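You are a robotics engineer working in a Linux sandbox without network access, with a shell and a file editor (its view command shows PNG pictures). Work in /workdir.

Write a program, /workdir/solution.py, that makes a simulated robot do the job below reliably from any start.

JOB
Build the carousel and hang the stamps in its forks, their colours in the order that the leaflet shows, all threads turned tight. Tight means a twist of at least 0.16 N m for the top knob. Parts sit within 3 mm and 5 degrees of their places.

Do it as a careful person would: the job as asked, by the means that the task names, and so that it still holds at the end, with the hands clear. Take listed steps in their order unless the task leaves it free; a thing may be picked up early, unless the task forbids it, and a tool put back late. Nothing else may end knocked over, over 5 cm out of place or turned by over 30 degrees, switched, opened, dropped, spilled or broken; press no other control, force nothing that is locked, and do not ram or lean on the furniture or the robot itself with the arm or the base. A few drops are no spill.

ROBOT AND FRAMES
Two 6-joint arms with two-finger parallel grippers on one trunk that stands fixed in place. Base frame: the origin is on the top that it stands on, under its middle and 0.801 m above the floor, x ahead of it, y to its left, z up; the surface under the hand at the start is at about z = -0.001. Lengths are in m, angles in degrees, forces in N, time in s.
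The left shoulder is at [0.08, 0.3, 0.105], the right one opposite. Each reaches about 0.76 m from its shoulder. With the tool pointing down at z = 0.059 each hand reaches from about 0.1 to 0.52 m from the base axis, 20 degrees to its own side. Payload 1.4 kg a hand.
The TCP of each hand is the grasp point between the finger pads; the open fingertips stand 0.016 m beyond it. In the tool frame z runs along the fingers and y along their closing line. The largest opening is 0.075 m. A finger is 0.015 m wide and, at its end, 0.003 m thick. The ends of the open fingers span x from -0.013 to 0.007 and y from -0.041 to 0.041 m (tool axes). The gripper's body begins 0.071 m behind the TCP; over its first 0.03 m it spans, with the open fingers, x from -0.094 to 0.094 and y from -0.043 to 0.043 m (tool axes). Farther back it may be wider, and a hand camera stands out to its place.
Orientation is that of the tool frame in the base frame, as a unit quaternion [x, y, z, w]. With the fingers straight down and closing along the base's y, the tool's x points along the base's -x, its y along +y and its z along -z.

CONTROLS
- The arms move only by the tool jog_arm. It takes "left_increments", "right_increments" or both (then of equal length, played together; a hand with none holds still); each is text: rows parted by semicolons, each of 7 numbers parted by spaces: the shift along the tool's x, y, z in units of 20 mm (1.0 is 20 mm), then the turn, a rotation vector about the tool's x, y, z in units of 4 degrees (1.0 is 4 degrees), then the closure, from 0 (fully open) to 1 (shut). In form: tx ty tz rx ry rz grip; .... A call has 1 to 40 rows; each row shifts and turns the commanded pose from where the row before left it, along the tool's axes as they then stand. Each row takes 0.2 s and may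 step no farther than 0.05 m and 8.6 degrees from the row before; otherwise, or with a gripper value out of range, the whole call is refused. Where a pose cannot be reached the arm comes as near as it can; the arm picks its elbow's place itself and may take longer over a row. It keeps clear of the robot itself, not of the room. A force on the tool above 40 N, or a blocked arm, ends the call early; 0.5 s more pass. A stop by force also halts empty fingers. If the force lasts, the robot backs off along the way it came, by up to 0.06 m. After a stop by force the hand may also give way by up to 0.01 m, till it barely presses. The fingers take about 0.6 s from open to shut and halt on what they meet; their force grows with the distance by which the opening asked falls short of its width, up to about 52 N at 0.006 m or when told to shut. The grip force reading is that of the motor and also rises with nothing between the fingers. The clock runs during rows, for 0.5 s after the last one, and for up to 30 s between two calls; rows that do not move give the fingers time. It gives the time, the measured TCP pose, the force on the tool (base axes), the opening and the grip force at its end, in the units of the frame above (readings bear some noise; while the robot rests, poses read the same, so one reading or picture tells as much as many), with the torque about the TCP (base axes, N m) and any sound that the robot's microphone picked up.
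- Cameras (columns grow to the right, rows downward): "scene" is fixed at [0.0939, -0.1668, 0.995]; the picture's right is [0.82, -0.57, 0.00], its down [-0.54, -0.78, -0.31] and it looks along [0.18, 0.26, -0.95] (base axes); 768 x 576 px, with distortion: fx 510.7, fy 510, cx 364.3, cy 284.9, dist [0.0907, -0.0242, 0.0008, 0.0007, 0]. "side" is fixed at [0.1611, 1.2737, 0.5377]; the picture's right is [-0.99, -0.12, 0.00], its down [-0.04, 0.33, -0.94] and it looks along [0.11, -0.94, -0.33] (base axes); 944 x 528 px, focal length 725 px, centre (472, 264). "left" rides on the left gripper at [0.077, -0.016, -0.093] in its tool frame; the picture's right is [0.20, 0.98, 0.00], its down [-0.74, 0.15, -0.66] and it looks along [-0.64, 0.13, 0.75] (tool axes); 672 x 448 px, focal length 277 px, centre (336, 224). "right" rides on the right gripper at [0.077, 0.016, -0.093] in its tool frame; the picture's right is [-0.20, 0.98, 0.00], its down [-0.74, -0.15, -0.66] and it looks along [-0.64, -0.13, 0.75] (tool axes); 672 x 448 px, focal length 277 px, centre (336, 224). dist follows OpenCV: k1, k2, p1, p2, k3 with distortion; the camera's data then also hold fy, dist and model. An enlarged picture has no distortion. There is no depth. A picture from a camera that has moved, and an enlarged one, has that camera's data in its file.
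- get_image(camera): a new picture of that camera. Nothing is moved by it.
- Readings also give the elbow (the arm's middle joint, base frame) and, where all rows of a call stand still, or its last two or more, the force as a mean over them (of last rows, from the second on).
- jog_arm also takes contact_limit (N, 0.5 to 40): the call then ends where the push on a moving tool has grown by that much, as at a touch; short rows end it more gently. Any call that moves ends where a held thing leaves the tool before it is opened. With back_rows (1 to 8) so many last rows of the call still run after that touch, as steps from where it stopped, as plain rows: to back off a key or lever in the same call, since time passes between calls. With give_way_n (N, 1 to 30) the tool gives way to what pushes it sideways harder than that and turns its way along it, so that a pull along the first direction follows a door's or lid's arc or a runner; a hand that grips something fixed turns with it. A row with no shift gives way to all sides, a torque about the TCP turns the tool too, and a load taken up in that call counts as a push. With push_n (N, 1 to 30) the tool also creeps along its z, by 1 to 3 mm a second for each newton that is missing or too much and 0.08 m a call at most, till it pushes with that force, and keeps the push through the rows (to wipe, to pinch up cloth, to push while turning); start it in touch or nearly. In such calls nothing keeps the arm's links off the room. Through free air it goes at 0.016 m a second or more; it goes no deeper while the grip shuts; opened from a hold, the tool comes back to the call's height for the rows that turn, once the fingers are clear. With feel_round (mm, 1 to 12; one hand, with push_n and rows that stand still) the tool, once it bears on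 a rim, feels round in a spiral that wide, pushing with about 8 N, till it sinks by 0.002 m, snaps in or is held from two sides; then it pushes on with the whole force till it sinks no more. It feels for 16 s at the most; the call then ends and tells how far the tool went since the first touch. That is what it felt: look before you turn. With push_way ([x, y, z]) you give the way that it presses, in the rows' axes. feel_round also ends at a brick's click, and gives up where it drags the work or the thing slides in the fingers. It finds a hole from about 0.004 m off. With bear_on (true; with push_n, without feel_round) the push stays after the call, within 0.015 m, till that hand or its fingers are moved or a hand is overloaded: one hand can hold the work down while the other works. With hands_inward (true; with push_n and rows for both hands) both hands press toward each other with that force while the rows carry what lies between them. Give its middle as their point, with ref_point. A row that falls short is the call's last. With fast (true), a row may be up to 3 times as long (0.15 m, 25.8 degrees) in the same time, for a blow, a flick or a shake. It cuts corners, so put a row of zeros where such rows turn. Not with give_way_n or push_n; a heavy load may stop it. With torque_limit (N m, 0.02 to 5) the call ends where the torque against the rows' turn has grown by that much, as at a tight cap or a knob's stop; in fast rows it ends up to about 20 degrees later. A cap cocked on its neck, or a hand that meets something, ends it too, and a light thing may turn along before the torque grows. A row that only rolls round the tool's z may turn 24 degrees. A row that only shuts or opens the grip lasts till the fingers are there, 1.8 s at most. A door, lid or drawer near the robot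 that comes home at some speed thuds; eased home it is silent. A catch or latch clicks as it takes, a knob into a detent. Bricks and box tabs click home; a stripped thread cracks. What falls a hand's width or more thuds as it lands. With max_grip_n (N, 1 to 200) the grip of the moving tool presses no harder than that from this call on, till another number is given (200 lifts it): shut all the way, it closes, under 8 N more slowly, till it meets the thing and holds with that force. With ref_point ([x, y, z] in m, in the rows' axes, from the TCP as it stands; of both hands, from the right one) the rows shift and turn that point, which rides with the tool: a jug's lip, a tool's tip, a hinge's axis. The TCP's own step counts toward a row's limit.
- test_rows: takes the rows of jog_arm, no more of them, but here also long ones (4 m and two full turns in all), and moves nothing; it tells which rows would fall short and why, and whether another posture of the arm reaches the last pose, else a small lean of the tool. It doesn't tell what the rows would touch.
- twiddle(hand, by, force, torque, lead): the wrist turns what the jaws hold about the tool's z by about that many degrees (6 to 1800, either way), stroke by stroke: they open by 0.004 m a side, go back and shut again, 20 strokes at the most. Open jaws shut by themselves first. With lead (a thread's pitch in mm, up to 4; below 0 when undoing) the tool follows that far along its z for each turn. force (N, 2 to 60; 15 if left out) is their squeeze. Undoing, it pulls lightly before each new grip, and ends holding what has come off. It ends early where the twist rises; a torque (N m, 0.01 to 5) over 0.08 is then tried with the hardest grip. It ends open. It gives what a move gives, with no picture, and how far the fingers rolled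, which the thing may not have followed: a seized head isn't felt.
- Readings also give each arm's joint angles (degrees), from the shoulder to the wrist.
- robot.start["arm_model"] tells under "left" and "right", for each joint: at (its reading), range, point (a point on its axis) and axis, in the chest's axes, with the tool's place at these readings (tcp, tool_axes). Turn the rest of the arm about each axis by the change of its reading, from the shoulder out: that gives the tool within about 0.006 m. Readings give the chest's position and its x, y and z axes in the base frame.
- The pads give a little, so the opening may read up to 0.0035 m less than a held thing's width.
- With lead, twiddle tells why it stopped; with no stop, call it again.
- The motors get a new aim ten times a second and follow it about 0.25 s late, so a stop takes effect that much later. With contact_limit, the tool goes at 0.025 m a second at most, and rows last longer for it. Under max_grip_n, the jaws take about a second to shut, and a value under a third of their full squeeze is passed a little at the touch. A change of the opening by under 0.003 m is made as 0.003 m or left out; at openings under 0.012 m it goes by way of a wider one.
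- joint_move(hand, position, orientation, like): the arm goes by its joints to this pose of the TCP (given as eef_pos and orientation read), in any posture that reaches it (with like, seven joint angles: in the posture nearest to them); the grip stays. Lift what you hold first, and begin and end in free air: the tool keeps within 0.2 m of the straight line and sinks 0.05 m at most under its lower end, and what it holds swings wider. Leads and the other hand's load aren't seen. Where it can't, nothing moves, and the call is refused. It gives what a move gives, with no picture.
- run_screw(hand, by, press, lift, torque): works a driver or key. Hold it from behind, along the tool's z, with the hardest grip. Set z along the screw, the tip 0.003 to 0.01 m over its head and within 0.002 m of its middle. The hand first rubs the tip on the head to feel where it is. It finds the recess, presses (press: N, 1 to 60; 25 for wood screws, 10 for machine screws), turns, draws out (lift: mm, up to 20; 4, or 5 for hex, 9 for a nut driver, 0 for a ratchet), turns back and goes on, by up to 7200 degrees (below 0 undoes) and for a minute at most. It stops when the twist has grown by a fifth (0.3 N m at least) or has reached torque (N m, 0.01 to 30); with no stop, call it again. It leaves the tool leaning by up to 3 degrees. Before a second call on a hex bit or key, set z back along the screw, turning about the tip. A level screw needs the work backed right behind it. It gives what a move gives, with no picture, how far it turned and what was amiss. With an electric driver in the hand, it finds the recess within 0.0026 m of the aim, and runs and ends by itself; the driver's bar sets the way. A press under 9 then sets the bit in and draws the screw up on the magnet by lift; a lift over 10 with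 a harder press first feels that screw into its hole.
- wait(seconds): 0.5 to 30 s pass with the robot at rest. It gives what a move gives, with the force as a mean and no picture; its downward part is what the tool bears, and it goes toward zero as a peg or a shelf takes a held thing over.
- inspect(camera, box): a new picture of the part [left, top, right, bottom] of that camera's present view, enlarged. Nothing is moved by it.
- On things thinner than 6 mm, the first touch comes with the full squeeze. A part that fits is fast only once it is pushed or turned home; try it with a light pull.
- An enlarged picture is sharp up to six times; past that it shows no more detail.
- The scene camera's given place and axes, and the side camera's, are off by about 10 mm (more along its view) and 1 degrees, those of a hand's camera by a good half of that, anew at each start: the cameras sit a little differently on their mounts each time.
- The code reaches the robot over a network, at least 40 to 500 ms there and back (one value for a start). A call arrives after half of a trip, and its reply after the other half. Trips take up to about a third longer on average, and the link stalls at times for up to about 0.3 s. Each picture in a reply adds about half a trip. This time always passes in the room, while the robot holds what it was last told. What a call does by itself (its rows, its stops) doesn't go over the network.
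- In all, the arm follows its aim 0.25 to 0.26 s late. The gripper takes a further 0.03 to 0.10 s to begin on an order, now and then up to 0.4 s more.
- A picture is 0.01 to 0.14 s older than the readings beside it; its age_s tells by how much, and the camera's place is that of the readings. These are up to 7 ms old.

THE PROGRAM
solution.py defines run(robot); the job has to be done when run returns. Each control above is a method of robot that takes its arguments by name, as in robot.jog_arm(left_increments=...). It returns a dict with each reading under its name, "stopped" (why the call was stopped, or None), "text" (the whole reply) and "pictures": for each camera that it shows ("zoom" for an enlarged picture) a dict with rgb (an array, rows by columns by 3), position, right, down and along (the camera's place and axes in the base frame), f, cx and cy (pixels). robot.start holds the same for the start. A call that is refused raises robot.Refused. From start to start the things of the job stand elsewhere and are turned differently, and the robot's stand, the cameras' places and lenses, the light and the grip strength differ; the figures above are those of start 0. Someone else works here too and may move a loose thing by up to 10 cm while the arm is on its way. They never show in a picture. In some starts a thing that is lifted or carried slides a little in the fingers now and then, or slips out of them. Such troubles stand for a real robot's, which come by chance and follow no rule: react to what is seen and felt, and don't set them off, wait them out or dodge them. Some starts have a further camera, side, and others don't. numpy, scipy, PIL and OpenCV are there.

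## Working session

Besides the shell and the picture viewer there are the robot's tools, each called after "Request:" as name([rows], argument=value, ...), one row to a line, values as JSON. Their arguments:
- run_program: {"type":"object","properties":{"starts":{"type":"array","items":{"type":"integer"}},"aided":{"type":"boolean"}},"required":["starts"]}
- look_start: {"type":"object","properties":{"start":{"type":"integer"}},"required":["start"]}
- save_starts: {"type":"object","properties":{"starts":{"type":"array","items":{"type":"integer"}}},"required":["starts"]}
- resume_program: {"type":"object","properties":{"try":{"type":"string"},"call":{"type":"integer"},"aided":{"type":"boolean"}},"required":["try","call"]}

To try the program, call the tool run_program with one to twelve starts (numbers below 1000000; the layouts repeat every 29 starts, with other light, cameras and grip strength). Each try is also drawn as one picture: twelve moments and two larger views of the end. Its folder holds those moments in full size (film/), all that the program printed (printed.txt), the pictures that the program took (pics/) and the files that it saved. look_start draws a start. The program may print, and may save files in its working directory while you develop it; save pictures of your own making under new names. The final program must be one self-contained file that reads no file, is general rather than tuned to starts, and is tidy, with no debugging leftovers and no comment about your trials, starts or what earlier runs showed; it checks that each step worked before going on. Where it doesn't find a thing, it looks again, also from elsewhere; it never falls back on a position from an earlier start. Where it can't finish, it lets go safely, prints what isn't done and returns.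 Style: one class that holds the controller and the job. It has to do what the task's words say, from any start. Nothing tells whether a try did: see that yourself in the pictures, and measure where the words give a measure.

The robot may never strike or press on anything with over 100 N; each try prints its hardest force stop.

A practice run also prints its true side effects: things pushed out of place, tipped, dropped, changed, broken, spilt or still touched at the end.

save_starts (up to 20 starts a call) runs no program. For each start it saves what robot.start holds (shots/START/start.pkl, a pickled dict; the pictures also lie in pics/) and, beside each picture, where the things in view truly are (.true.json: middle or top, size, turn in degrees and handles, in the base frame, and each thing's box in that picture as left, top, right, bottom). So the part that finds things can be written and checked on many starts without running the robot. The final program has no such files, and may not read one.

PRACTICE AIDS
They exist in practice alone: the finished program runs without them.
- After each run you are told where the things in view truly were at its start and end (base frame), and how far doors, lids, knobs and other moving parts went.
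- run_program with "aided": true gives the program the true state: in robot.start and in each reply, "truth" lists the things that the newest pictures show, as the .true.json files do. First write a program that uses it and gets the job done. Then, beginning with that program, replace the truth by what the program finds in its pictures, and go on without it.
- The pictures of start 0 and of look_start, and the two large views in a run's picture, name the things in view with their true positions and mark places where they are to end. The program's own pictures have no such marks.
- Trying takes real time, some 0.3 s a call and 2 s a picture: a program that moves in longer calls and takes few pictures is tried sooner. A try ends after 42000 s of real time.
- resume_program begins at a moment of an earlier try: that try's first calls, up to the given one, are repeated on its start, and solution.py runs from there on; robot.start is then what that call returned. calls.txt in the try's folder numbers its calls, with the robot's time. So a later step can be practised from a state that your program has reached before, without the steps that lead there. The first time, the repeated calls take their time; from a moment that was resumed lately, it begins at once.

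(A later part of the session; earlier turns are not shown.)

```bash
cd /workdir && cat src/00_head.py src/60_job.py
```

```text
"""Build the stamp carousel and hang the stamps in the order that the leaflet shows.

The program calibrates its cameras and arms against each other, finds the parts
with the scene camera, reads the leaflet and then takes the leaflet's steps in
order. Every grasp and every fit is guided and checked by matching the parts'
outlines in the pictures of the two hand cameras.

Lengths are in metres and angles in degrees; the shapes are drawn in millimetres.
A pose is a 4 x 4 matrix in the base frame.
"""
import re
from collections import Counter
from contextlib import contextmanager, suppress
from functools import lru_cache, partial
from itertools import combinations, product
from types import SimpleNamespace as Record

import cv2
import numpy as np
from numpy.linalg import inv, norm
from scipy.optimize import linear_sum_assignment
from scipy.sparse.csgraph import dijkstra
from scipy.spatial import ConvexHull, cKDTree
from scipy.spatial.distance import cdist
from scipy.spatial.transform import Rotation

MM = 0.001
X, Y, UP = np.eye(3)

# The robot.
SIDE = {"left": 1, "right": -1}
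OTHER = {"left": "right", "right": "left"}
JOINT_RANGE = np.array([[-148, 148], [-88, 118], [28, 175], [-88, 88], [2, 178], [-118, 118]])
UPPER_ARM, FOREARM, FOREARM_BEND, WRIST = 0.264, 0.2523, 13.76, 0.0741
TOOL_SIDE, TOOL_LENGTH = 0.044, 0.1663
STIFFNESS = np.array([5, 5, 5, 0.24, 0.24, 0.24])  # N m for each degree
FULL_OPENING, IDLE_OPENING = 0.075, 0.046
SPREAD, NARROW, RELEASE = 0.016, 0.01, 0.009
FINGERTIPS = np.array([0.002, 0, 0.012])
SCENE_DOUBT = [0.012] * 3 + [1] * 3
HAND_DOUBT = [0.006] * 3 + [0.6] * 3 + [1, 1, 1, 3, 3, 3] + [0.004] * 3 + [0.3] * 3
JOINT_PLAY = [0.07, 0.07, 0.07, 0.12, 0.12, 0.2]
VIEW_DOUBT = [0.0015] * 3 + [0.25] * 3
PARKING = ((132, 0.45, 0.22, 30), (80, 0.33, 0.22, 28))
CARRYING = (62, 0.33, 0.22, 28)
OUTLOOKS = ((0.2, 0.19, 14), (0.22, 0.28, 36))
MARGIN, FINGER_LEEWAY = 0.015, 0.004
WAYPOINTS = ((0.2, 0.2, 25), (0.24, 0.3, 48), (0.3, 0.34, 62))

# The kit.
BOARD, PEGS = 0.008, 0.026
BOSS, SHOULDER, ROD_TOP = 0.022, 0.194, 0.207
TUBE, HUB, PLATE = 0.068, 0.018, 0.0026
UNDER_HEAD = 0.0484
ROCKING = 2.2
PITCH, TIGHT = 0.00125, 0.16
PARTS = [("large wheel", "bottle green"), ("small wheel", "bottle green"), ("tube", "steel"),
         ("tube", "steel"), ("knob", "black")]
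STACK = {"tube": TUBE, "large wheel": HUB, "small wheel": HUB, "knob": 0}
STEPS = (["tube", "large wheel"] + ["large stamp"] * 6 + ["tube", "small wheel", "knob"]
         + ["small stamp"] * 4)
FORKS = {"large wheel": 6, "small wheel": 4}
FORK_RADIUS = {"large wheel": 0.072, "small wheel": 0.041}
STAMP_PAINTS = {"red": (165, 56, 48), "orange": (205, 112, 48), "yellow": (208, 172, 56),
                "green": (70, 122, 72), "blue": (60, 90, 142), "black": (48, 45, 43),
                "white": (212, 204, 198), "purple": (100, 72, 124), "teal": (62, 130, 130),
                "pink": (210, 142, 152)}
PAINTS = {**STAMP_PAINTS, "bottle green": (45, 62, 48), "steel": (140, 138, 138),
          "bore": (40, 33, 26)}
GREYS = ("black", "white", "steel")
WOOD, PAPER = (180, 150, 112), (215, 212, 196)

# For each kind of thing: the turn after which it looks the same, the height and radius of the
# spot by which it is first noticed, and the ways in which it lies when it has fallen over.
KINDS = {
    "foot": Record(period=0, spot=0.012, radius=0.05, sure=0.47, falls=[]),
    "tube": Record(period=0, spot=0.065, radius=0.008, sure=0.55, falls=[(X, 90)]),
    "knob": Record(period=0, spot=0.022, radius=0.015, sure=0.62, falls=[(X, 71), (X, 90), (X, 180)]),
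    "large wheel": Record(period=60, spot=0.009, radius=0.045, sure=0.55, falls=[(X, 180)]),
    "small wheel": Record(period=90, spot=0.009, radius=0.045, sure=0.55, falls=[(X, 180)]),
    "large stamp": Record(period=180, spot=0.057, radius=0.012, sure=0.5, falls=[(X, 88), (Y, 100)]),
    "small stamp": Record(period=180, spot=0.057, radius=0.012, sure=0.5, falls=[(X, 88), (Y, 92.5)]),
}

# How each kind is held: the height on it and its width there, the place of that point in the
# tool's frame, and the tool's tilts, the best first.
STEEP, SHALLOW = (14, 0, -14), (0, 0, 0.008)
GRIPS = {
    "tube": Record(height=0.057, width=0.018, point=(0, 0, 0.004), tilts=(57, 50, 42, 28)),
    "knob": Record(height=0.023, width=0.0296, point=(-0.001, 0, 0.004), tilts=(40, 30, 47)),
    "large wheel": Record(height=0.0145, width=0.024, point=(0.001, 0, 0.007), tilts=(42, 35, 28)),
    "small wheel": Record(height=0.0145, width=0.024, point=(0.001, 0, 0.007), tilts=(35, 42, 28)),
    "large stamp": Record(height=0.0595, width=0.024, point=SHALLOW, tilts=(28, 38, 48)),
    "small stamp": Record(height=0.0595, width=0.024, point=SHALLOW, tilts=(38, 28, 48)),
}
OTHER_HEIGHTS = {"tube": [0.04], "large stamp": [0.056, 0.01], "small stamp": [0.056, 0.01]}
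LYING_TILTS = (-27, 40, -23, 32, -14, 14, 0)
LYING_TURNS = (0, 12, -12, 24, -24, 36, -36, 48, -48)
WIGGLES = ((0, 0), (-0.5, 0), (-1.5, 0), (1, 0), (-0.5, 1.5), (-0.5, -1.5))
RAISED, SEATED = 0.009, -0.001
PATIENCE = 16

# The pictures.
FAINT_EDGE, EDGE_DOUBT = 0.025, 0.00015
DIRECTIONS = 12
SEEN, CLEARLY_SEEN = 0.42, 0.62
DEPTHS = (0, -0.006, 0.006)
MATCH_DOUBT = [0.0001] * 3 + [0.1] * 3
PLAY_ON_ROD = [0.0002] * 3 + [1, 1, 100]
RESTING = [0.006] * 3 + [0.7, 0.7, 6]


# ---------------------------------------------------------------------- poses

def unit(v):
    v = np.asarray(v, float)
    return v / np.maximum(norm(v, axis=-1, keepdims=True), 1e-12)


def wrap(angle, period=360):
    return (angle + period / 2) % period - period / 2


def bearing(v):
    return np.degrees(np.arctan2(v[1], v[0]))


def heading(angle):
    return np.array([np.cos(np.radians(angle)), np.sin(np.radians(angle)), 0])


def shift(v):
    pose = np.eye(4)
    pose[:3, 3] = v
    return pose


def turn(axis, angle, about=(0, 0, 0)):
    """A turn about an axis through a point."""
    pose = np.eye(4)
    pose[:3, :3] = cv2.Rodrigues(unit(axis) * np.radians(angle))[0]
    pose[:3, 3] = about - pose[:3, :3] @ about
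    return pose


def apply(pose, points):
    return np.asarray(points) @ pose[:3, :3].T + pose[:3, 3]


def nudge(pose, step):
    """The pose shifted by step[:3] and turned on the spot by the rotation vector step[3:]."""
    return shift(step[:3]) @ turn(step[3:], norm(step[3:]), pose[:3, 3]) @ pose


def offset(pose, goal):
    """The step by which nudge takes the pose to the goal."""
    spin = Rotation.from_matrix(goal[:3, :3] @ pose[:3, :3].T).as_rotvec(degrees=True)
    return np.r_[goal[:3, 3] - pose[:3, 3], spin]


def leverage(arm):
    """The matrix that turns a small step of a body into that of a point so far from it."""
    matrix = np.eye(6)
    matrix[:3, 3:] = np.radians(np.cross(np.eye(3), arm)).T
    return matrix


def lean(pose):
    return np.degrees(np.arccos(np.clip(pose[2, 2], -1, 1)))


def is_lying(pose):
    return 40 < lean(pose) < 140


def upright(pose):
    """The pose turned by the shortest way till its z points up."""
    return turn(np.cross(pose[:3, 2], UP), lean(pose), pose[:3, 3]) @ pose


def tool_pose(point, facing, tilt, roll=0):
    """The tool at a point, facing a bearing, its fingers raised by tilt from straight down."""
    return shift(point) @ turn(UP, facing) @ turn(Y, 180 - tilt) @ turn(UP, roll)


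def withdrawn(tool, back, up):
    """The tool, or each of an array of tools, moved level against the way it faces, and up."""
    moved = tool.copy()
    moved[..., :3, 3] += back * unit(np.cross(UP, tool[..., :3, 1])) + up * UP
    return moved


def obliqueness(tools, entries):
    """The cost of tools that do not face the way in from a level entry, and so see it badly."""
    ways = unit(entries * (1, 1, 0))
    aslant = norm(ways, axis=-1) - (unit(np.cross(UP, tools[..., :3, 1])) * ways).sum(-1)
    return np.where(aslant < 1.2, 4 * aslant + 10 * aslant ** 2, np.inf)


def table_goal(pose, cost, back=0.01):
    return Record(pose=pose, cost=cost, spin=0, entry=0.04 * UP, exit=(back, 0.04))


def picking_path(tool):
    """The tool's poses for a grasp: hovering over all that stands, before the thing and at it."""
    before = tool @ shift(-0.024 * UP)
    return [shift(np.clip(0.14 - before[2, 3], 0.01, 0.06) * UP) @ before, before, tool]


# ----------------------------------------------------------------- kinematics

def arm_base(hand):
    return np.array([0.06, 0.3 * SIDE[hand], 0.105])


def arm_frames(hand, joints):
    """The frame at each joint, with the tool's pose last, and the joints' axes."""
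    side, pose, frames, axes = SIDE[hand], shift(arm_base(hand)), [], []
    links = [(-side * UP, 0.02 * X), (Y, UPPER_ARM * UP),
             (Y, apply(turn(Y, -FOREARM_BEND), FOREARM * UP)), (Y, WRIST * UP),
             (-side * X, 0 * X), (-side * UP, TOOL_SIDE * X + TOOL_LENGTH * UP)]
    for (axis, link), angle in zip(links, joints - np.array([0, 0, 0, 0, 90, 0])):
        pose = pose @ turn(axis, angle)
        frames.append(pose)
        axes.append(pose[:3, :3] @ axis)
        pose = pose @ shift(link)
    return np.array(frames + [pose]), np.array(axes)


def arm_joints(hand, pose):
    """The six joint angles that bring the tool to a pose, or to each of an array of poses."""
    side = SIDE[hand]
    wrist = (shift(-arm_base(hand)) @ pose @ (-TOOL_SIDE, 0, -TOOL_LENGTH, 1)).T
    swing = np.arctan2(wrist[1], wrist[0])
    x, y, up = np.swapaxes(pose.T[:3, :3], 0, 1)
    out, left = x * np.cos(swing) + y * np.sin(swing), y * np.cos(swing) - x * np.sin(swing)
    pitch, yaw = np.arctan2(out[2], -up[2]), np.arcsin(np.clip(left[2], -1, 1))
    reach = np.hypot(wrist[0], wrist[1]) - 0.02 - WRIST * np.sin(pitch)
    height = wrist[2] + WRIST * np.cos(pitch)
    fold = (reach ** 2 + height ** 2 - UPPER_ARM ** 2 - FOREARM ** 2) / (2 * UPPER_ARM * FOREARM)
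    bend = np.arccos(np.clip(fold, -1, 1))
    shoulder = np.arctan2(reach, height) - np.arctan2(FOREARM * np.sin(bend),
                                                      UPPER_ARM + FOREARM * np.cos(bend))
    elbow = bend + np.radians(FOREARM_BEND)
    back = -out * np.cos(pitch) - up * np.sin(pitch)
    return wrap(np.degrees([-side * swing, shoulder, elbow, np.pi - pitch - shoulder - elbow,
                            np.pi / 2 + side * yaw, side * np.arctan2(back[1], back[0])])).T


def joint_margin(joints):
    return np.minimum(joints - JOINT_RANGE[:, 0], JOINT_RANGE[:, 1] - joints).min(-1)


def strain(joints, leeway=0):
    """How awkward a posture is; without bound where it is out of the joints' range."""
    margin = joint_margin(joints) + leeway
    terms = [np.maximum(joints[..., 1] - 15, 0) / 25, (joints[..., 4] - 90) / 60, joints[..., 5] / 100,
             np.maximum(14 - margin, 0) / 6]
    return np.where(margin > 5, np.square(terms).sum(0), np.inf)


def posture(hand, outward, reach, height, tilt):
    """The joints with the arm swung outward by an angle and the tool so far out, up and tilted."""
    way = outward * SIDE[hand]
    place = arm_base(hand) * (1, 1, 0) + reach * heading(way) + height * UP
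    return arm_joints(hand, tool_pose(place, way, tilt))


def parked(hand):
    return posture(hand, *PARKING[0])


def pressing(hand, joints, force):
    """The aim at which the soft joints stay in a posture and press straight down with a force."""
    frames, axes = arm_frames(hand, joints)
    return joints - force * np.cross(axes, frames[-1, :3, 3] - frames[:6, :3, 3])[:, 2] / STIFFNESS


def travel(start, end):
    """About how far the hand moves from one posture to another."""
    return norm(np.radians(end - start) * (0.35, 0.4, 0.35, 0.25, 0.17, 0.12), axis=-1)


def steps_through(hand, postures):
    """The tool's steps, each in its own axes, from posture to posture."""
    poses = [arm_frames(hand, joints)[0][-1] for joints in postures]
    return np.array([offset(np.eye(4), inv(a) @ b) for a, b in zip(poses, poses[1:])])


def increments(hand, steps, opening):
    """The steps as the argument that jog_arm and test_rows take."""
    rows = [(*step[:3] / 0.02, *step[3:] / 4, 1 - opening / FULL_OPENING) for step in steps]
    return {hand + "_increments": "; ".join(" ".join(f"{value:.5f}" for value in row) for row in rows)}

    # --------------------------------------------------------------------- the job

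    def prepare(self):
        """Calibrate, read the leaflet and find the kit."""
        self.order = self.read_leaflet(self.calibrate())
        for wheel, colours in self.order.items():
            for colour in colours:
                self.new_thing(wheel.replace("wheel", "stamp"), colour)
        for kind, paint in PARTS:
            self.new_thing(kind, paint)
        self.take_stock()
        self.floor, self.caution = PEGS, 0

    def shows(self, view, thing):
        """Whether a view shows a thing where it is believed to be; None if that place is hidden."""
        match = self.match(view, thing)
        painted = has_its_paint(view, thing, match.pose, self.screens(view, thing))
        return painted and bool(match.score > SEEN)

    def find_turn(self, view, wheel):
        """Turn the belief about a wheel till it, with its stamps, agrees best with a view."""
        def merit(angle):
            with self.supposing(wheel, self.foot, self.pose_of(wheel) @ turn(UP, angle)):
                guesses = [(thing, *rough_match(view, thing.kind, self.pose_of(thing), (), 0.004))
                           for thing in [wheel] + self.held_by(wheel)]
            return sum(score * (1 + bool(has_its_paint(view, thing, pose))) for thing, score, pose in guesses) \
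                + 0.1 * (abs(angle) < 20)

        wheel.pose = upright(wheel.pose) @ turn(UP, max(range(-180, 180, 3), key=merit))

    def review_carousel(self):
        """Find the carousel and the turn of its wheels anew. Return what seems gone from it."""
        wheels = [thing for thing in self.fitted() if thing.kind in FORKS]
        for _ in range(2):
            middle = apply(self.foot.pose, 0.1 * UP)
            view = self.look("scene", middle, 0.125)
            for wheel in wheels:
                self.find_turn(view, wheel)
            if self.measure(["scene"], None, [self.foot] + wheels, middle, 0.125) or not self.find(self.foot, self.tiles()):
                break
            self.foot.pose = shift(self.foot.pose[:3, 3] * (1, 1, 0))
        return [thing for thing in self.fitted() if (thing.doubtful and not self.shows(view, thing))
                or ("stamp" in thing.kind and self.shows(view, thing) is False)]

    def outlooks(self):
        """Sets of views of the work top: the scene camera's, then those of the hands' cameras."""
        for berth in PARKING:
            self.park(berth)
            yield self.tiles()
        for hand, outward in product(SIDE, (55, 20, -15, -50)):
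            self.rest(OTHER[hand])
            postures = [posture(hand, outward, *shape) for shape in OUTLOOKS]
            joints = next((joints for joints in postures if self.route(hand, joints)
                           and self.clearance(hand, joints, self.obstacles(hand)) > 0.03), None)
            if joints is not None and not self.load(hand):
                self.go(hand, joints, FULL_OPENING)
                yield [self.look(hand, arm_base(hand) * (1, 1, 0) + reach * heading(outward * SIDE[hand]), 0.15)
                       for reach in (0.2, 0.33, 0.48)]

    def take_stock(self):
        """Find the carousel and all loose things anew.

        A thing that is hidden counts as being where it was last seen, unless it was missed there.
        """
        self.park()
        before = {thing.number: thing.pose for thing in self.loose() if not thing.misses}
        sought = self.loose() + self.review_carousel()
        for thing in self.loose():
            thing.pose = None
        for views in self.outlooks():
            sought = [thing for thing in sought if not self.find(thing, views)]
            for thing in list(sought):
                pose = before.get(thing.number)
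                if pose is not None and self.allows(thing, apply(pose, KINDS[thing.kind].spot * UP)):
                    thing.pose = pose
                    sought.remove(thing)
            if all(thing.holder and not thing.doubtful for thing in sought):
                break
        self.unseen = sought
        self.unchecked = sorted(self.known(), key=lambda thing: not is_lying(thing.pose))

    def steps_left(self):
        steps = list(STEPS)
        for thing in self.fitted():
            steps.remove(thing.kind)
        return steps

    def fit_one(self, kind):
        """Take the next action that brings a thing of a kind nearer to its place."""
        things = [thing for thing in self.known() if thing.kind == kind and thing not in self.fitted()]
        loads = list(filter(None, map(self.load, SIDE)))
        if not things:
            raise RuntimeError(f"a {kind} is nowhere to be seen")
        plans = [self.plan(thing, self.goals(thing)) for thing in loads or things if thing in things]
        plan = min(filter(None, plans), key=lambda plan: plan.cost, default=None)
        if plan is None:
            if not any(self.set_aside(thing, thing in things) for thing in loads or things):
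                raise RuntimeError(f"the {things[0].name} cannot be brought to its place")
        elif plan.goal.spin:
            spins = [int(np.clip(plan.goal.spin, -most, most)) for most in (90, 60, 30)]
            if not any(self.lead_round(self.held_by(plan.goal.wheel), spin) for spin in spins):
                raise RuntimeError(f"the {plan.goal.wheel.name} cannot be turned")
        elif not loads:
            self.pick(plan)
        elif kind in STACK:
            self.slide_on(plan.thing, plan.goal)
        else:
            self.hang(plan.thing, plan.goal)

    def settle_doubt(self, thing):
        """Look again at a part on the rod, or set a hanging stamp straight."""
        if thing.kind in STACK:
            for hand in SIDE:
                self.watch(hand, apply(self.foot.pose, ROD_TOP * UP))
            self.confirm_on_rod(list(SIDE), thing)
        elif not self.lead_round([thing], 0):
            thing.doubtful = False

    def tidy_up(self):
        """Set aside a thing that lies or would get out of reach. Tell whether there was one."""
        while self.unchecked and not any(map(self.load, SIDE)):
            thing = self.unchecked.pop(0)
            if thing not in self.loose() or thing.kind in FORKS or thing.moves > 3:
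                continue
            if is_lying(thing.pose) or not self.stays_in_reach(thing):
                thing.moves += 1
                if self.set_aside(thing):
                    self.unchecked.insert(0, thing)
                    return True
        return False

    def act(self):
        """Take the next action. Tell whether there was anything left to do."""
        doubtful = [thing for thing in self.fitted() if thing.doubtful]
        if not self.order:
            self.prepare()
        elif doubtful:
            self.settle_doubt(doubtful[0])
        elif self.part("knob") in self.fitted() and not self.tight:
            self.screw_down()
        elif not self.steps_left():
            return False
        elif not self.tidy_up():
            self.fit_one(self.steps_left()[0])
        return True

    def build(self):
        """Work through the leaflet's steps. Take stock after anything that goes wrong, and at the end."""
        actions, unsure = Counter(), False
        while max(actions.values(), default=0) < PATIENCE:
            actions[len(self.steps_left())] += 1
            try:
                if unsure and self.order:
                    self.take_stock()
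                busy = self.act()
                if unsure and not busy:
                    return
                unsure = not busy
            except (RuntimeError, self.robot.Refused) as trouble:
                print(f"Looking again: {trouble}.")
                unsure = True
                for arm in self.arms.values():
                    arm.setbacks.append(arm.errand)

    def finish(self):
        """Put down what is still held, move the hands clear and tell what is not done."""
        for hand in SIDE:
            with suppress(RuntimeError, self.robot.Refused):
                if self.load(hand):
                    self.set_aside(self.load(hand))
            with suppress(RuntimeError, self.robot.Refused):
                self.rest(hand)
        undone = [f"a {kind} is not fitted" for kind in self.steps_left()]
        undone += [f"the {thing.name} is not surely in its place" for thing in self.fitted()
                   if thing.doubtful or thing in self.unseen]
        undone += ["the knob is not tight"] * (not self.tight)
        print("Not done: " + "; ".join(undone) + "." if undone else "The carousel is built and filled.")


def run(robot):
    builder = CarouselBuilder(robot)
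    builder.build()
    builder.finish()
```

```bash
cd /workdir && cat src/40_sense.py src/25_calib.py; cat dev/harness.py; cat dev/e9.py dev/e12.py dev/res.sh dev/build.sh
```

```text
    # -------------------------------------------------------------------- looking

    def camera_pose(self, camera, told=None):
        """Where a camera truly is, now or when it is told to be at a pose."""
        if camera not in SIDE:
            return self.scene_error @ picture_pose(self.robot.start["pictures"][camera])
        arm = self.arms[camera]
        joints = self.joints(camera) if told is None else arm_joints(camera, told @ inv(arm.told_mount))
        return self.frames(camera, joints)[-1] @ arm.mount

    def snap(self, camera, point, radius):
        """A new picture, enlarged to show a ball of that radius round the point."""
        whole = view_of(self.robot.start["pictures"][camera], self.camera_pose(camera))
        distance = max((point - whole.eye) @ whole.pose[:3, 2], 0.05)
        share = whole.f * radius * norm(point - whole.eye) / distance ** 2 / whole.size[1]
        half = whole.size * np.clip(share, 1 / 12, 1 / 2)
        middle = np.clip(project(whole, point), half, whole.size - half)
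        box = [round(edge) for edge in np.r_[middle - half, middle + half]]
        picture = self.robot.inspect(camera=camera, box=box)["pictures"]["zoom"]
        view = view_of(picture, self.camera_pose(camera, picture_pose(picture)))
        view.camera, view.told = camera, picture_pose(picture)
        view.aim, view.radius, view.distance = point, radius, distance
        return view

    def look(self, camera, point, radius):
        return studied(self.snap(camera, point, radius))

    def tiles(self):
        """The scene camera's views of the whole work top."""
        whole = view_of(self.robot.start["pictures"]["scene"], self.camera_pose("scene"))
        points = np.array(list(product((0.11, 0.38), np.linspace(-0.46, 0.58, 5), [0.03])))
        return [self.look("scene", point, 0.22) for point in points
                if in_frame(whole, project(whole, point), -60)]

    def allows(self, thing, place):
        """Whether a loose thing can be at a place, going by what else is known to be there."""
        taken = [(apply(other.pose, KINDS[other.kind].spot * UP), 0.017) for other in self.known()
                 if other is not thing and other.holder is None]
        if thing.holder and not thing.doubtful:
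            taken.append((self.foot.pose[:3, 3], 0.14))
        return (distance_to(self.fixtures, place) > 0
                and sum(norm((place - miss)[:2]) < 0.012 for miss in thing.misses) < 2
                and all(norm((place - spot)[:2]) > room for spot, room in taken))

    def find(self, thing, views):
        """Look for a loose thing in the views, and confirm the best leads in closer ones."""
        allowed, best = partial(self.allows, thing), None
        for fallen in (False, True):
            checked = []
            for lead in sorted(search(views, thing, fallen, allowed), key=lambda match: -match.score):
                shape = shape_of(thing.kind)
                place = apply(lead.pose, shape.middle)
                if lead.score < 0.35 or len(checked) == 3:
                    break
                if any(norm(place - other) < 0.02 for other in checked):
                    continue
                checked.append(place)
                close = [self.look(lead.view.camera, place, shape.size + 0.045)]
                matches = search(close, thing, False, allowed)
                for match in matches:
                    match.score += 0.05
                matches += search(close, thing, True, allowed)
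                best = max(matches + [best] * bool(best), key=lambda match: match.score, default=None)
                if best and best.score > KINDS[thing.kind].sure:
                    thing.holder, thing.pose, thing.doubtful = None, grounded(thing.kind, best), False
                    return True
        return False

    # ------------------------------------------------------------------ measuring

    def screens(self, view, thing):
        """The bodies that may hide a part of a thing in a view."""
        def cone(kind, pose):
            way = apply(pose, shape_of(kind).middle) - view.eye
            return unit(way), np.arcsin(min(shape_of(kind).size / norm(way), 1))

        bodies = [(other.kind, self.pose_of(other)) for other in self.known() if other is not thing]
        for hand in SIDE:
            bodies += gripper_bodies(self.tool(hand), self.width(hand))
        axis, spread = cone(thing.kind, self.pose_of(thing))
        return [body for body in bodies
                if cone(*body)[0] @ axis > np.cos(cone(*body)[1] + spread)]

    def match(self, view, thing):
        """The best match of a thing in a view, near where it is believed to be.

        Where that is poor, a held thing may have swung in the fingers, and a wheel rocked on the rod.
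        """
        def best_of(spins, swings, depths):
            poses = [shift(depth * unit(centre - view.eye)) @ turn(swing, norm(swing), centre)
                     @ turn(UP, spin, centre) @ pose for spin, swing, depth in product(spins, swings, depths)]
            return best_match(view, thing.kind, poses, screens, doubt, pivot)

        pose, screens, held = self.pose_of(thing), self.screens(view, thing), isinstance(thing.holder, str)
        pivot = UP * np.clip(apply(inv(pose), view.aim)[2], 0, 2 * shape_of(thing.kind).middle[2])
        centre, hinge = apply(pose, pivot), self.frame_of(thing.holder)[:3, 1]
        doubt = [0.004] * 3 + ([4, 4, 5] if held or is_lying(pose) or thing.doubtful else [1, 1, 5])
        period = min(KINDS[thing.kind].period or 96 * is_lying(pose), 96)
        spins = sorted(range(-period // 2, period // 2 + 1, 3 if thing.kind in FORKS else 8), key=abs)
        if held:
            stages = [([0], np.outer((0, -6, 6, -13, 13), hinge), DEPTHS),
                      (spins, np.outer(sorted(range(-40, 41, 8), key=abs), hinge), [0])]
        elif thing.kind in FORKS:
            rocks = [0 * UP] + [ROCKING * heading(angle) for angle in range(0, 360, 60)]
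            stages = [(spins, [0 * UP], DEPTHS), (spins[:7], rocks + offset(pose, upright(pose))[3:], [0])]
        else:
            stages = [(spins[:3], [0 * UP], DEPTHS)]
        best = Record(score=-1)
        for stage in stages:
            if best.score < CLEARLY_SEEN:
                best = max(best, best_of(*stage), key=lambda one: one.score)
        best.thing, best.centre = thing, centre
        best.step = offset(pose @ shift(pivot), best.pose @ shift(pivot))
        return best

    def measure(self, cameras, thing, parts, point, radius):
        """Set a thing's pose and the carousel's right by new pictures. Return what was seen.

        The first camera counts as true, the others only for how the things lie to each other.
        The carousel is judged by the given parts; it moves as one, but for the turn of its wheels.
        """
        views = [self.look(camera, point, radius) for camera in cameras]
        matches = [(k, self.match(view, one)) for k, view in enumerate(views)
                   for one in filter(None, [thing] + parts)]
        matches = [(k, match) for k, match in matches if match.score > SEEN]
        doubt = np.r_[[0.004, 0.004, 0.002, 0.3, 0.3, 0.001], [0.004] * 3 + [5] * 3,
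                      [1e-6] * 3 + [1e-4] * 3, ([0.003] * 3 + [0.4] * 3) * (len(views) - 1)]
        weight = np.diag(doubt ** -2.0)
        wish = -weight[2] * self.foot.pose[2, 3] / 2
        for k, match in matches:
            chosen = np.zeros(len(doubt) // 6)
            chosen[[int(match.thing is thing), 2 + k]] = 1
            slopes = np.kron(chosen, leverage(match.centre - point))
            trust = blurred(match.weight, MATCH_DOUBT if match.thing in (thing, self.foot) else PLAY_ON_ROD)
            weight, wish = weight + slopes.T @ trust @ slopes, wish + slopes.T @ trust @ match.step
        steps, seen = np.linalg.solve(weight, wish).reshape(-1, 6), []
        pose = thing and nudge(shift(point), steps[1]) @ shift(-point) @ self.pose_of(thing)
        self.foot.pose = shift(steps[0, :3]) @ self.foot.pose
        for _, match in matches:
            if match.thing not in seen:
                seen.append(match.thing)
                if match.thing in parts and match.thing.kind in FORKS:
                    match.thing.pose = nudge(match.thing.pose, np.r_[0, 0, 0, match.step[3:]])
        if thing:
            self.put(thing, thing.holder, pose)
        return seen

    # ---------------------------------------------------------------- calibration

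    def see_fingertips(self, hand):
        """Where the hand's camera has the point between the open fingertips, and how surely."""
        tool = self.tool(hand)
        view = self.look(hand, apply(tool, FINGERTIPS), 0.042)
        guesses = [rough_match(view, "open jaws", shift(depth * view.pose[:3, 2]) @ tool, (), 0.018,
                               -0.014)[1] for depth in np.linspace(-0.015, 0.015, 7)]
        match = max((fine_match(view, "open jaws", guess, (), [0.005] * 3 + [0.5] * 3, FINGERTIPS, -0.014)
                     for guess in guesses), key=lambda match: match.score)
        return match.score, apply(inv(view.pose) @ match.pose, FINGERTIPS)

    def viewpoints(self, hand, count):
        """Postures, as unlike each other as can be, from which a hand's camera sees the work."""
        rng, obstacles, choices = np.random.default_rng(0), self.obstacles(hand), []
        for _ in range(900):
            way, reach, height, tilt, roll, aside = rng.uniform((-75, 0.17, 0.14, -5, -55, -0.25),
                                                                (65, 0.45, 0.3, 55, 55, 0.25))
            place = arm_base(hand) * (1, 1, 0) + reach * heading(way * SIDE[hand]) + height * UP
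            facing = bearing(self.foot.pose[:3, 3] + (0.15, aside, 0) - place)
            joints = self.joints_for(hand, tool_pose(place, facing, tilt, roll))
            if (place[0] < self.foot.pose[0, 3] + 0.01 and joint_margin(joints) > 6
                    and self.frames(hand, joints)[:, 2, 3].max() < 0.48
                    and self.clearance(hand, joints, obstacles) > MARGIN):
                choices.append(joints)
        chosen = choices[:1]
        while len(chosen) < min(count, len(choices)):
            chosen.append(choices[cdist(choices, chosen).min(1).argmax()])
        tour = [self.joints(hand)]
        while chosen:
            tour.append(chosen.pop(np.argmin([travel(tour[-1], joints) for joints in chosen])))
        return tour[1:]

    def calibrate(self):
        """Find the errors of the arms and cameras, and make the work top the level z = 0."""
        self.scene_error = np.eye(4)
        for berth in PARKING:
            self.park(berth)
            views = self.tiles()
            if self.find(self.foot, views):
                break
        else:
            raise RuntimeError("the foot is nowhere to be seen")
        views += [self.snap("scene", self.foot.pose[:3, 3] + (0.2, aside, 0.24), 0.14)
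                  for aside in (-0.12, 0.1)]
        tips = {}
        for hand, arm in self.arms.items():
            seen, arm.opening = [], FULL_OPENING
            for number, joints in enumerate(self.viewpoints(hand, 14)):
                postures = self.route(hand, joints)
                if postures and self.play(hand, postures):
                    view = self.snap(hand, apply(self.camera_pose(hand), 0.3 * UP), 1)
                    view.mount = arm.told_mount
                    view.joints = arm_joints(hand, view.told @ inv(view.mount))
                    views.append(view)
                if number % 3 == 0:
                    seen.append(self.see_fingertips(hand))
            clearest = sorted(seen, key=lambda pair: -pair[0])[:3]
            tips[hand] = arm.told_mount, np.median([point for _, point in clearest], 0)
            self.park()
        errors, points = adjust(views, tips)
        self.scene_error = views[0].pose @ inv(views[0].told)
        foot = self.scene_error @ self.foot.pose
        level = levelling(foot, [view for view in views if in_frame(view, project(view, foot[:3, 3]))])
        self.scene_error = level @ self.scene_error
        for hand, arm in self.arms.items():
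            mount, arm.offsets, base = errors[hand].reshape(3, 6)
            arm.mount, arm.stand = nudge(arm.told_mount, mount), level @ stand_of(hand, base)
        self.foot.pose = shift((level @ foot)[:3, 3])
        return apply(level, points)

    def read_leaflet(self, points):
        """The colours for each wheel, from the leaflet's view from above."""
        sheet = sheet_frame(points)
        if sheet is None:
            raise RuntimeError("the leaflet is nowhere to be seen")
        for camera in ("scene", "right", "left"):
            if camera in SIDE:
                outward = SIDE[camera] * bearing(sheet[:3, 3] - arm_base(camera))
                self.go(camera, posture(camera, outward, 0.2, 0.3, 65), FULL_OPENING)
            for drawing in dark_drawings(self.snap(camera, sheet[:3, 3], 0.22), sheet):
                plan = read_plan(self.snap(camera, drawing[:3, 3], 0.075), drawing)
                if plan:
                    self.fixtures += desk_fixtures(drawing)
                    return plan
        raise RuntimeError("the leaflet cannot be read")


# ---------------------------------------------------------------- calibration

def features(view):
    """The rays, in the camera's frame, and the descriptors of a view's keypoints."""
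    sift = cv2.SIFT_create(1200, contrastThreshold=0.012, enable_precise_upscale=True)
    keys, described = sift.detectAndCompute(cv2.cvtColor(view.rgb, cv2.COLOR_RGB2GRAY), None)
    if len(keys) < 2:
        return np.tile(UP, (2, 1)), np.zeros((2, 128), np.float32)
    rays = rays_of(view, np.array([key.pt for key in keys]) + 0.5) @ view.pose[:3, :3]
    return rays, np.sqrt(described / described.sum(1, keepdims=True))


def tie_points(views):
    """Keypoints that two views share, as rows of both views' numbers and both rays."""
    found, rows = [features(view) for view in views], []
    for i, j in combinations(range(len(views)), 2):
        if norm(views[i].eye - views[j].eye) < 0.03:
            continue
        likeness = found[i][1] @ found[j][1].T
        best = np.arange(len(likeness)), likeness.argmax(1)
        first, likeness[best] = likeness[best], -1
        pairs = np.c_[found[i][0], found[j][0][best[1]]]
        on_gripper = norm(pairs[:, :3] - pairs[:, 3:], axis=1) < 0.015
        pairs = pairs[(1 - first < 0.6 * (1 - likeness.max(1))) & ~on_gripper]
        if len(pairs) < 12:
            continue
        _, agree = cv2.findEssentialMat(pairs[:, :2] / pairs[:, 2:3], pairs[:, 3:5] / pairs[:, 5:],
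                                        np.eye(3), cv2.USAC_FAST, 0.99, 0.003, 300)
        if agree is not None and agree.sum() >= 12:
            kept = np.random.default_rng(0).permutation(pairs[agree.ravel() > 0])[:60]
            rows += [(i, j, *pair) for pair in kept]
    return np.array(rows).reshape(-1, 8)


def stand_of(hand, errors):
    """The move that takes an arm's base from where it is told to be to where it is."""
    return nudge(shift(arm_base(hand)), errors) @ shift(-arm_base(hand))


def camera_model(view, errors):
    """A camera's true pose for the given errors, and how it changes with them.

    A fixed camera has the six errors of its mount. A hand's camera has six more each
    for the arm's joints, for the arm's base and for the joints' play in this view.
    """
    if view.camera not in SIDE:
        return nudge(view.told, errors), np.eye(6)
    mount, joints, base, play = errors.reshape(4, 6)
    frames, axes = arm_frames(view.camera, view.joints + joints + play)
    pose = frames[-1] @ nudge(view.mount, mount)
    by_mount = np.kron(np.eye(2), frames[-1, :3, :3])
    by_joint = np.c_[np.radians(np.cross(axes, pose[:3, 3] - frames[:6, :3, 3])), axes].T
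    by_base = leverage(pose[:3, 3] - arm_base(view.camera))
    return stand_of(view.camera, base) @ pose, np.c_[by_mount, by_joint, by_base, by_joint]


def adjust(views, tips):
    """Find the errors of the mounts and joints that make the views agree.

    tips holds, for each hand, where its camera sees the point between the fingertips.
    The views are set right. The result is each camera's errors and the points that were seen.
    """
    ties = tie_points(views)
    i, j = ties[:, :2].astype(int).T
    block_of = {"scene": np.arange(6), "left": np.arange(6, 24), "right": np.arange(24, 42)}
    doubt = np.r_[SCENE_DOUBT, HAND_DOUBT, HAND_DOUBT, np.tile(JOINT_PLAY, len(views))]
    focal = np.array([min(view.f, 800) for view in views])
    errors = np.zeros(len(doubt))
    for tolerance in (30, 20, 10, 5, 2.5, 1.5, 1, 0.7, 0.5, 0.4, 0.4, 0.4):
        poses, slopes = np.zeros((len(views), 4, 4)), np.zeros((len(views), 6, len(errors)))
        for k, view in enumerate(views):
            own = np.r_[block_of[view.camera], 42 + 6 * k + np.arange(6 * (view.camera in SIDE))]
            poses[k], slopes[k][:, own] = camera_model(view, errors[own])
            view.pose, view.eye = poses[k], poses[k, :3, 3]
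        a = np.einsum("nij,nj->ni", poses[i, :3, :3], ties[:, 2:5])
        b = np.einsum("nij,nj->ni", poses[j, :3, :3], ties[:, 5:])
        base = poses[j, :3, 3] - poses[i, :3, 3]
        across_a, across_b, across = np.cross(b, base), np.cross(base, a), np.cross(a, b)
        scale = tolerance * np.hypot(norm(across_a, axis=1) / focal[i],
                                     norm(across_b, axis=1) / focal[j])
        misses = (across * base).sum(1) / scale
        sideways = across - unit(base) * (across * unit(base)).sum(1, keepdims=True)
        by_pose = np.zeros((len(ties), len(views), 6))
        by_pose[np.arange(len(ties)), i] = np.c_[-sideways, np.radians(np.cross(a, across_a))]
        by_pose[np.arange(len(ties)), j] = np.c_[sideways, np.radians(np.cross(b, across_b))]
        trust = 1 / (1 + misses ** 2)
        rows = [by_pose.reshape(len(ties), 6 * len(views)) @ slopes.reshape(-1, len(errors))
                * (trust / scale)[:, None], np.diag(1 / doubt)]
        wants = [-misses * trust, -errors / doubt]
        for hand, (mount, seen) in tips.items():
            mount = nudge(mount, errors[block_of[hand][:6]])
            row = np.zeros((3, len(errors)))
            row[:, block_of[hand][:6]] = leverage(mount[:3, :3] @ seen)[:3]
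            rows.append(row / (0.3 * MM))
            wants.append((FINGERTIPS - apply(mount, seen)) / (0.3 * MM))
        rows, wants = np.vstack(rows), np.concatenate(wants)
        errors = errors + np.linalg.solve(rows.T @ rows, rows.T @ wants)
    depth = -(across_a * across).sum(1) / (across ** 2).sum(1)
    sure = (np.abs(misses) < 1.5) & (norm(across, axis=1) > 0.3) & (depth > 0)
    points = (poses[i, :3, 3] + a * depth[:, None])[sure]
    return {camera: errors[own] for camera, own in block_of.items()}, points


def levelling(foot, views):
    """The move that stands the foot, as all the views show it, upright at z = 0."""
    middle = shape_of("foot").middle
    for view in views:
        find_edges(view, norm(view.eye - foot[:3, 3]))
    for reach, doubt in ((0.04, [0.015] * 3 + [2, 2, 0.1]), (0.005, [0.004] * 3 + [1, 1, 0.1])):
        matches = [fine_match(view, "foot", rough_match(view, "foot", foot, (), reach)[1], (), doubt,
                              middle) for view in views]
        frame, step = foot @ shift(middle), np.zeros(6)
        steps = [(offset(frame, match.pose @ shift(middle)), blurred(match.weight, VIEW_DOUBT))
                 for match in matches if match.score > 0.4]
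        for spread in (1e4, 100, 30, 10):
            trusted = [(seen, weight / (1 + (seen - step) @ weight @ (seen - step) / spread))
                       for seen, weight in steps]
            step = np.linalg.solve(sum(weight for _, weight in trusted) + np.diag(np.square(doubt) ** -1),
                                   sum((weight @ seen for seen, weight in trusted), np.zeros(6)))
        foot = nudge(frame, step) @ shift(-middle)
    return shift(-foot[2, 3] * UP) @ upright(foot) @ inv(foot)


def blurred(weight, doubt):
    """The weight of a measurement to which a further error of that size is added."""
    return weight @ inv(np.eye(6) + np.diag(np.square(doubt)) @ weight)


# ===================================================================== dev harness
import os, sys, time, pickle, traceback
np.set_printoptions(suppress=True, precision=2, linewidth=200)
U6 = np.array([1000, 1000, 1000, 1, 1, 1])
class Tap:
    def __init__(s, robot):
        s.r = robot; s.start = robot.start; s.Refused = robot.Refused; s.n = 0; s.np = 0; s.truth = robot.start.get('truth'); s.t = 0
        s.f = open('replies.txt', 'w', buffering=1)
    def __getattr__(s, name):
        def call(**k):
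            r = getattr(s.r, name)(**k); s.n += 1
            if r.get('truth'): s.truth = r['truth']
            if name in ('inspect', 'get_image'): s.np += 1
            elif name == 'test_rows': print(s.n, name, r['text'], file=s.f)
            else:
                s.t = r.get('time_s', s.t)
                print(s.n, name, {a: (b.count(';') + 1 if 'incr' in a else b) for a, b in k.items()}, r['text'].replace('\n', ' | '), file=s.f)
                if 'out of reach' in r['text']: log('STOPPED short', r['text'].split('as the arm can')[1].split('\n')[0][:110])
                if r.get('stopped'): log('STOPPED', r['stopped'][:110])
                for key in r:
                    if 'sound' in key or 'heard' in key: log('SOUND', key, r[key])
            return r
        return call
TAP = None; MARKS = True; STOP = None
def log(*a): print('[%d t%.0f c%.0f]' % (TAP.n, TAP.t, time.process_time()), *a)
def overlay(view, items, name):
    im = (255 * (view.rgb[..., ::-1] / 255.) ** 0.75).astype('u1').copy()
    for (kind, pose, screens), col in zip(items, [(255, 0, 255), (0, 255, 0), (255, 255, 0)] * 9):
        for u in outline(view, kind, pose, screens, 260)[1]: cv2.circle(im, tuple(int(x) for x in np.round((u - 0.5) * 16)), 13, col, -1, cv2.LINE_AA, 4)
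    os.makedirs('ov', exist_ok=True)
    cv2.imwrite('ov/%04d_%s_%s.jpg' % (getattr(view, 'n', TAP.n), view.camera, name.replace(' ', '_')), im[::-1, ::-1] if view.camera in SIDE else im)
class Dev(CarouselBuilder):
    def snap(s, *a):
        v = super().snap(*a); v.n = TAP.n
        os.makedirs('views', exist_ok=True)
        pickle.dump({**vars(v), 'rgb': cv2.imencode('.jpg', v.rgb, [1, 96])[1]}, open('views/%04d.pkl' % v.n, 'wb'))
        return v
    def play(s, hand, postures, *a, **k):
        before = s.arms[hand].aim.copy(); ok = super().play(hand, postures, *a, **k)
        print(TAP.n, SIDE[hand], int(ok), *np.round(np.r_[s.arms[hand].aim, s.joints(hand), postures[-1], postures[-2] if len(postures) > 1 else before], 3), file=open('joints.txt', 'a'))
        return ok
    def find(s, thing, views):
        ok = super().find(thing, views)
        log('find', thing.name, ok, ok and (apply(thing.pose, shape_of(thing.kind).middle) * 1000, round(lean(thing.pose))))
        return ok
    def match(s, view, thing):
        m = super().match(view, thing); s.shown.setdefault(view.n, (view, []))[1].append((thing.kind, m.pose, s.screens(view, thing)))
        print(TAP.n, view.camera, thing.name, '%.2f' % m.score, (m.step * U6).round(1), file=open('match.txt', 'a')); s.sc.append(round(float(m.score), 2)); return m
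    def shows(s, view, thing):
        s.shown = {}; s.sc = []; r = super().shows(view, thing); log(' shows', thing.name, r, s.sc); s.shown = {}; return r
    def measure(s, cameras, thing, *a, **k):
        s.shown = {}; s.sc = []; r = super().measure(cameras, thing, *a, **k)
        for view, items in s.shown.values(): overlay(view, items, thing.name if thing else 'carousel')
        s.shown = {}; return r
    def sight_rod(s, *a):
        try: r = super().sight_rod(*a)
        except RuntimeError: log(' rod unseen', s.sc); raise
        log(' rod', (r[:3, 3] * 1000).round(1), 'lean %.1f' % lean(r), s.sc); return r
    def confirm_on_rod(s, *a):
        s.shown = {}; s.sc = []
        try: super().confirm_on_rod(*a)
        finally:
            for view, items in s.shown.values(): overlay(view, items, a[1].name)
            log(' onrod', s.sc); s.shown = {}
    def let_down(s, hand, thing, low, stride):
        s.lags = []; r = super().let_down(hand, thing, low, stride); log(' down', round(low * 1000), r, s.lags); return r
    def rub_on(s, hand, thing):
        n, h = TAP.n, s.height_of(thing); super().rub_on(hand, thing); s.lags.append('rub%d:%.1f' % (TAP.n - n - 1, (s.height_of(thing) - h) * 1000))
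    def glide(s, hand, goal, *a):
        r = super().glide(hand, goal, *a); vars(s).setdefault('lags', []).append(round(float((s.tool(hand) - goal)[2, 3]) * 1000, 1)); return r
    def find_turn(s, view, wheel):
        a = bearing(wheel.pose[:3, 0]); super().find_turn(view, wheel); log(' turn', wheel.name, round(wrap(bearing(wheel.pose[:3, 0]) - a)))
    def sight_fork(s, hand, stamp, goal):
        try: r = super().sight_fork(hand, stamp, goal)
        except RuntimeError: log(' fork unseen', s.sc); raise
        R = turn(UP, -goal.fork)[:3, :3]; log(' fork', (R @ r[:3] * 1000).round(1), (R @ r[3:]).round(1), s.sc); return r
    def thread_left(s, hand):
        a = s.foot.pose[:3, 3].copy(); r = super().thread_left(hand); s.tl = ('left %.1f' % (r * 1000), s.sc, ((s.foot.pose[:3, 3] - a) * 1000).round(1)); return r
    def stroke(s, hand, tilt, facings, *a):
        r = super().stroke(hand, tilt, facings, *a); log(' stroke', hand, tilt, round(facings[0] - facings[-1]), r, *s.tl); return r
    def act(s):
        if MARKS and s.order: s.mark('%04d' % (TAP.n + 1))
        if STOP and STOP(s): return False
        return super().act()
    def steer(s, hand, goal, *a, **k):
        n = TAP.n; r = super().steer(hand, goal, *a, **k); print(TAP.n, 'steer', TAP.n - n, (offset(s.tool(hand), goal) * U6).round(1), file=open('match.txt', 'a')); return r
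    def see(s, hand, thing):
        a = s.pose_of(thing) @ shift(shape_of(thing.kind).middle); r = super().see(hand, thing); log(' see', thing.name, s.sc, (offset(a, s.pose_of(thing) @ shift(shape_of(thing.kind).middle)) * U6).round(1)); return r
    def pick(s, p, *a):
        a_, b = p.tool, p.goal.pose @ inv(p.grasp)
        log('PICK', p.thing.name, p.hand, 'cost %.1f' % p.cost, 'grip %.0f/%.0f' % (p.grip.height * 1000, p.grip.spread * 1000), 'pick %.0f/%.0f place %.0f/%.0f' % (wrap(bearing(a_[:3, 1]) - 90), 180 - lean(a_), wrap(bearing(b[:3, 1]) - 90), 180 - lean(b)), (p.tool[:3, 3] * 1000).round(), (p.goal.pose[:3, 3] * 1000).round(), p.goal.spin)
        return super().pick(p, *a)
    def put_down(s, thing, goal):
        log('PUT DOWN', thing.name, (goal.pose[:3, 3] * 1000).round(), round(lean(goal.pose))); return super().put_down(thing, goal)
    def mark(s, name):
        s.reply = s.robot.wait(seconds=0.5); print(TAP.n, name, file=open('marks.txt', 'a'))
        pickle.dump(({k: v for k, v in vars(s).items() if k != 'robot'}, s.robot.start, TAP.n), open('mark_%s.pkl' % name, 'wb'))
def begin(robot, resume=None):
    global TAP
    sys.stdout = open('log.txt', 'w', buffering=1); cv2.setNumThreads(1)
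    TAP = Tap(robot)
    if resume:
        state, TAP.start, TAP.n = pickle.load(open('/workdir/runs/' + resume, 'rb'))
    b = Dev(TAP)
    b.shown = {}
    if resume:
        if 'plan' in state: state['order'] = state.pop('plan')
        vars(b).update(state); vars(b).setdefault('unseen', [])
        for a in b.arms.values(): a.aim = a.aim - vars(a).pop('lag', 0)
        if not hasattr(b.foot, 'holder'):
            for t in b.things: t.holder = None
            b.floor, b.caution = PEGS, 0; b.foot.pose = shift(apply(b.foot.pose, 0.05 * UP) - 0.05 * UP)
        for t in b.things:
            for k, v in dict(grip=GRIPS.get(t.kind), fork=None, doubtful=False, rounds=0, moves=0, misses=[]).items(): vars(t).setdefault(k, v)
        for h, a in b.arms.items(): vars(a).setdefault('way_out', []); vars(a).setdefault('setbacks', []); vars(a).setdefault('errand', parked(h))
        if 'unchecked' not in state: b.unchecked = b.loose()
    return b
import resource
RESUME = None
PATIENCE = 9
def run(robot):
    b = begin(robot, RESUME)
    try:
        b.build(); b.finish()
    except Exception: traceback.print_exc(file=sys.stdout)
    log('END', resource.getrusage(resource.RUSAGE_SELF).ru_maxrss // 1024, 'MB')
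def run(robot):
    b = begin(robot, '022_start36/mark_0591.pkl')
    thing = b.load('left'); goal = b.plan(thing, b.goals(thing)).goal
    with b.placing(thing, goal) as hand:
        b.watch(OTHER[hand], apply(b.foot.pose, ROD_TOP * UP))
        b.centre_over_rod(hand, thing); fp = b.foot.pose.copy()
        for k in range(9):
            b.foot.pose = fp; b.glide(hand, b.on_axis(thing, ROD_TOP + 0.005), 0.004)
            b.foot.pose = shift(heading(k * 100) * (0.0003 * k)) @ fp
            b.steer(hand, b.on_axis(thing, ROD_TOP + 0.005), 0.004)
            b.let_down(hand, thing, ROD_TOP - 0.008, 0.0035) and b.let_down(hand, thing, SHOULDER - 0.006, 0.0035)
#!/bin/bash
# usage: res.sh run mark "stop lambda"
cd /workdir; sed "s|^RESUME = None|RESUME = '$1/mark_$(printf %04d $2).pkl'\nSTOP = ${3:-None}|" dev/e9.py > /tmp/e9r.py
[ -n "$3" ] && sed -i 's/b.build(); b.finish()/b.take_stock0 = b.take_stock; b.take_stock = lambda: STOP(b) or b.take_stock0(); globals().update(MARKS=False); b.build()/' /tmp/e9r.py
dev/build.sh /tmp/e9r.py
#!/bin/bash
# usage: build.sh [experiment.py]
cd /workdir
if [ -z "$1" ]; then cat src/*.py > solution.py; else cat src/*.py dev/harness.py "$@" > solution.py; fi
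python3 -m py_compile solution.py && wc -l solution.py
```

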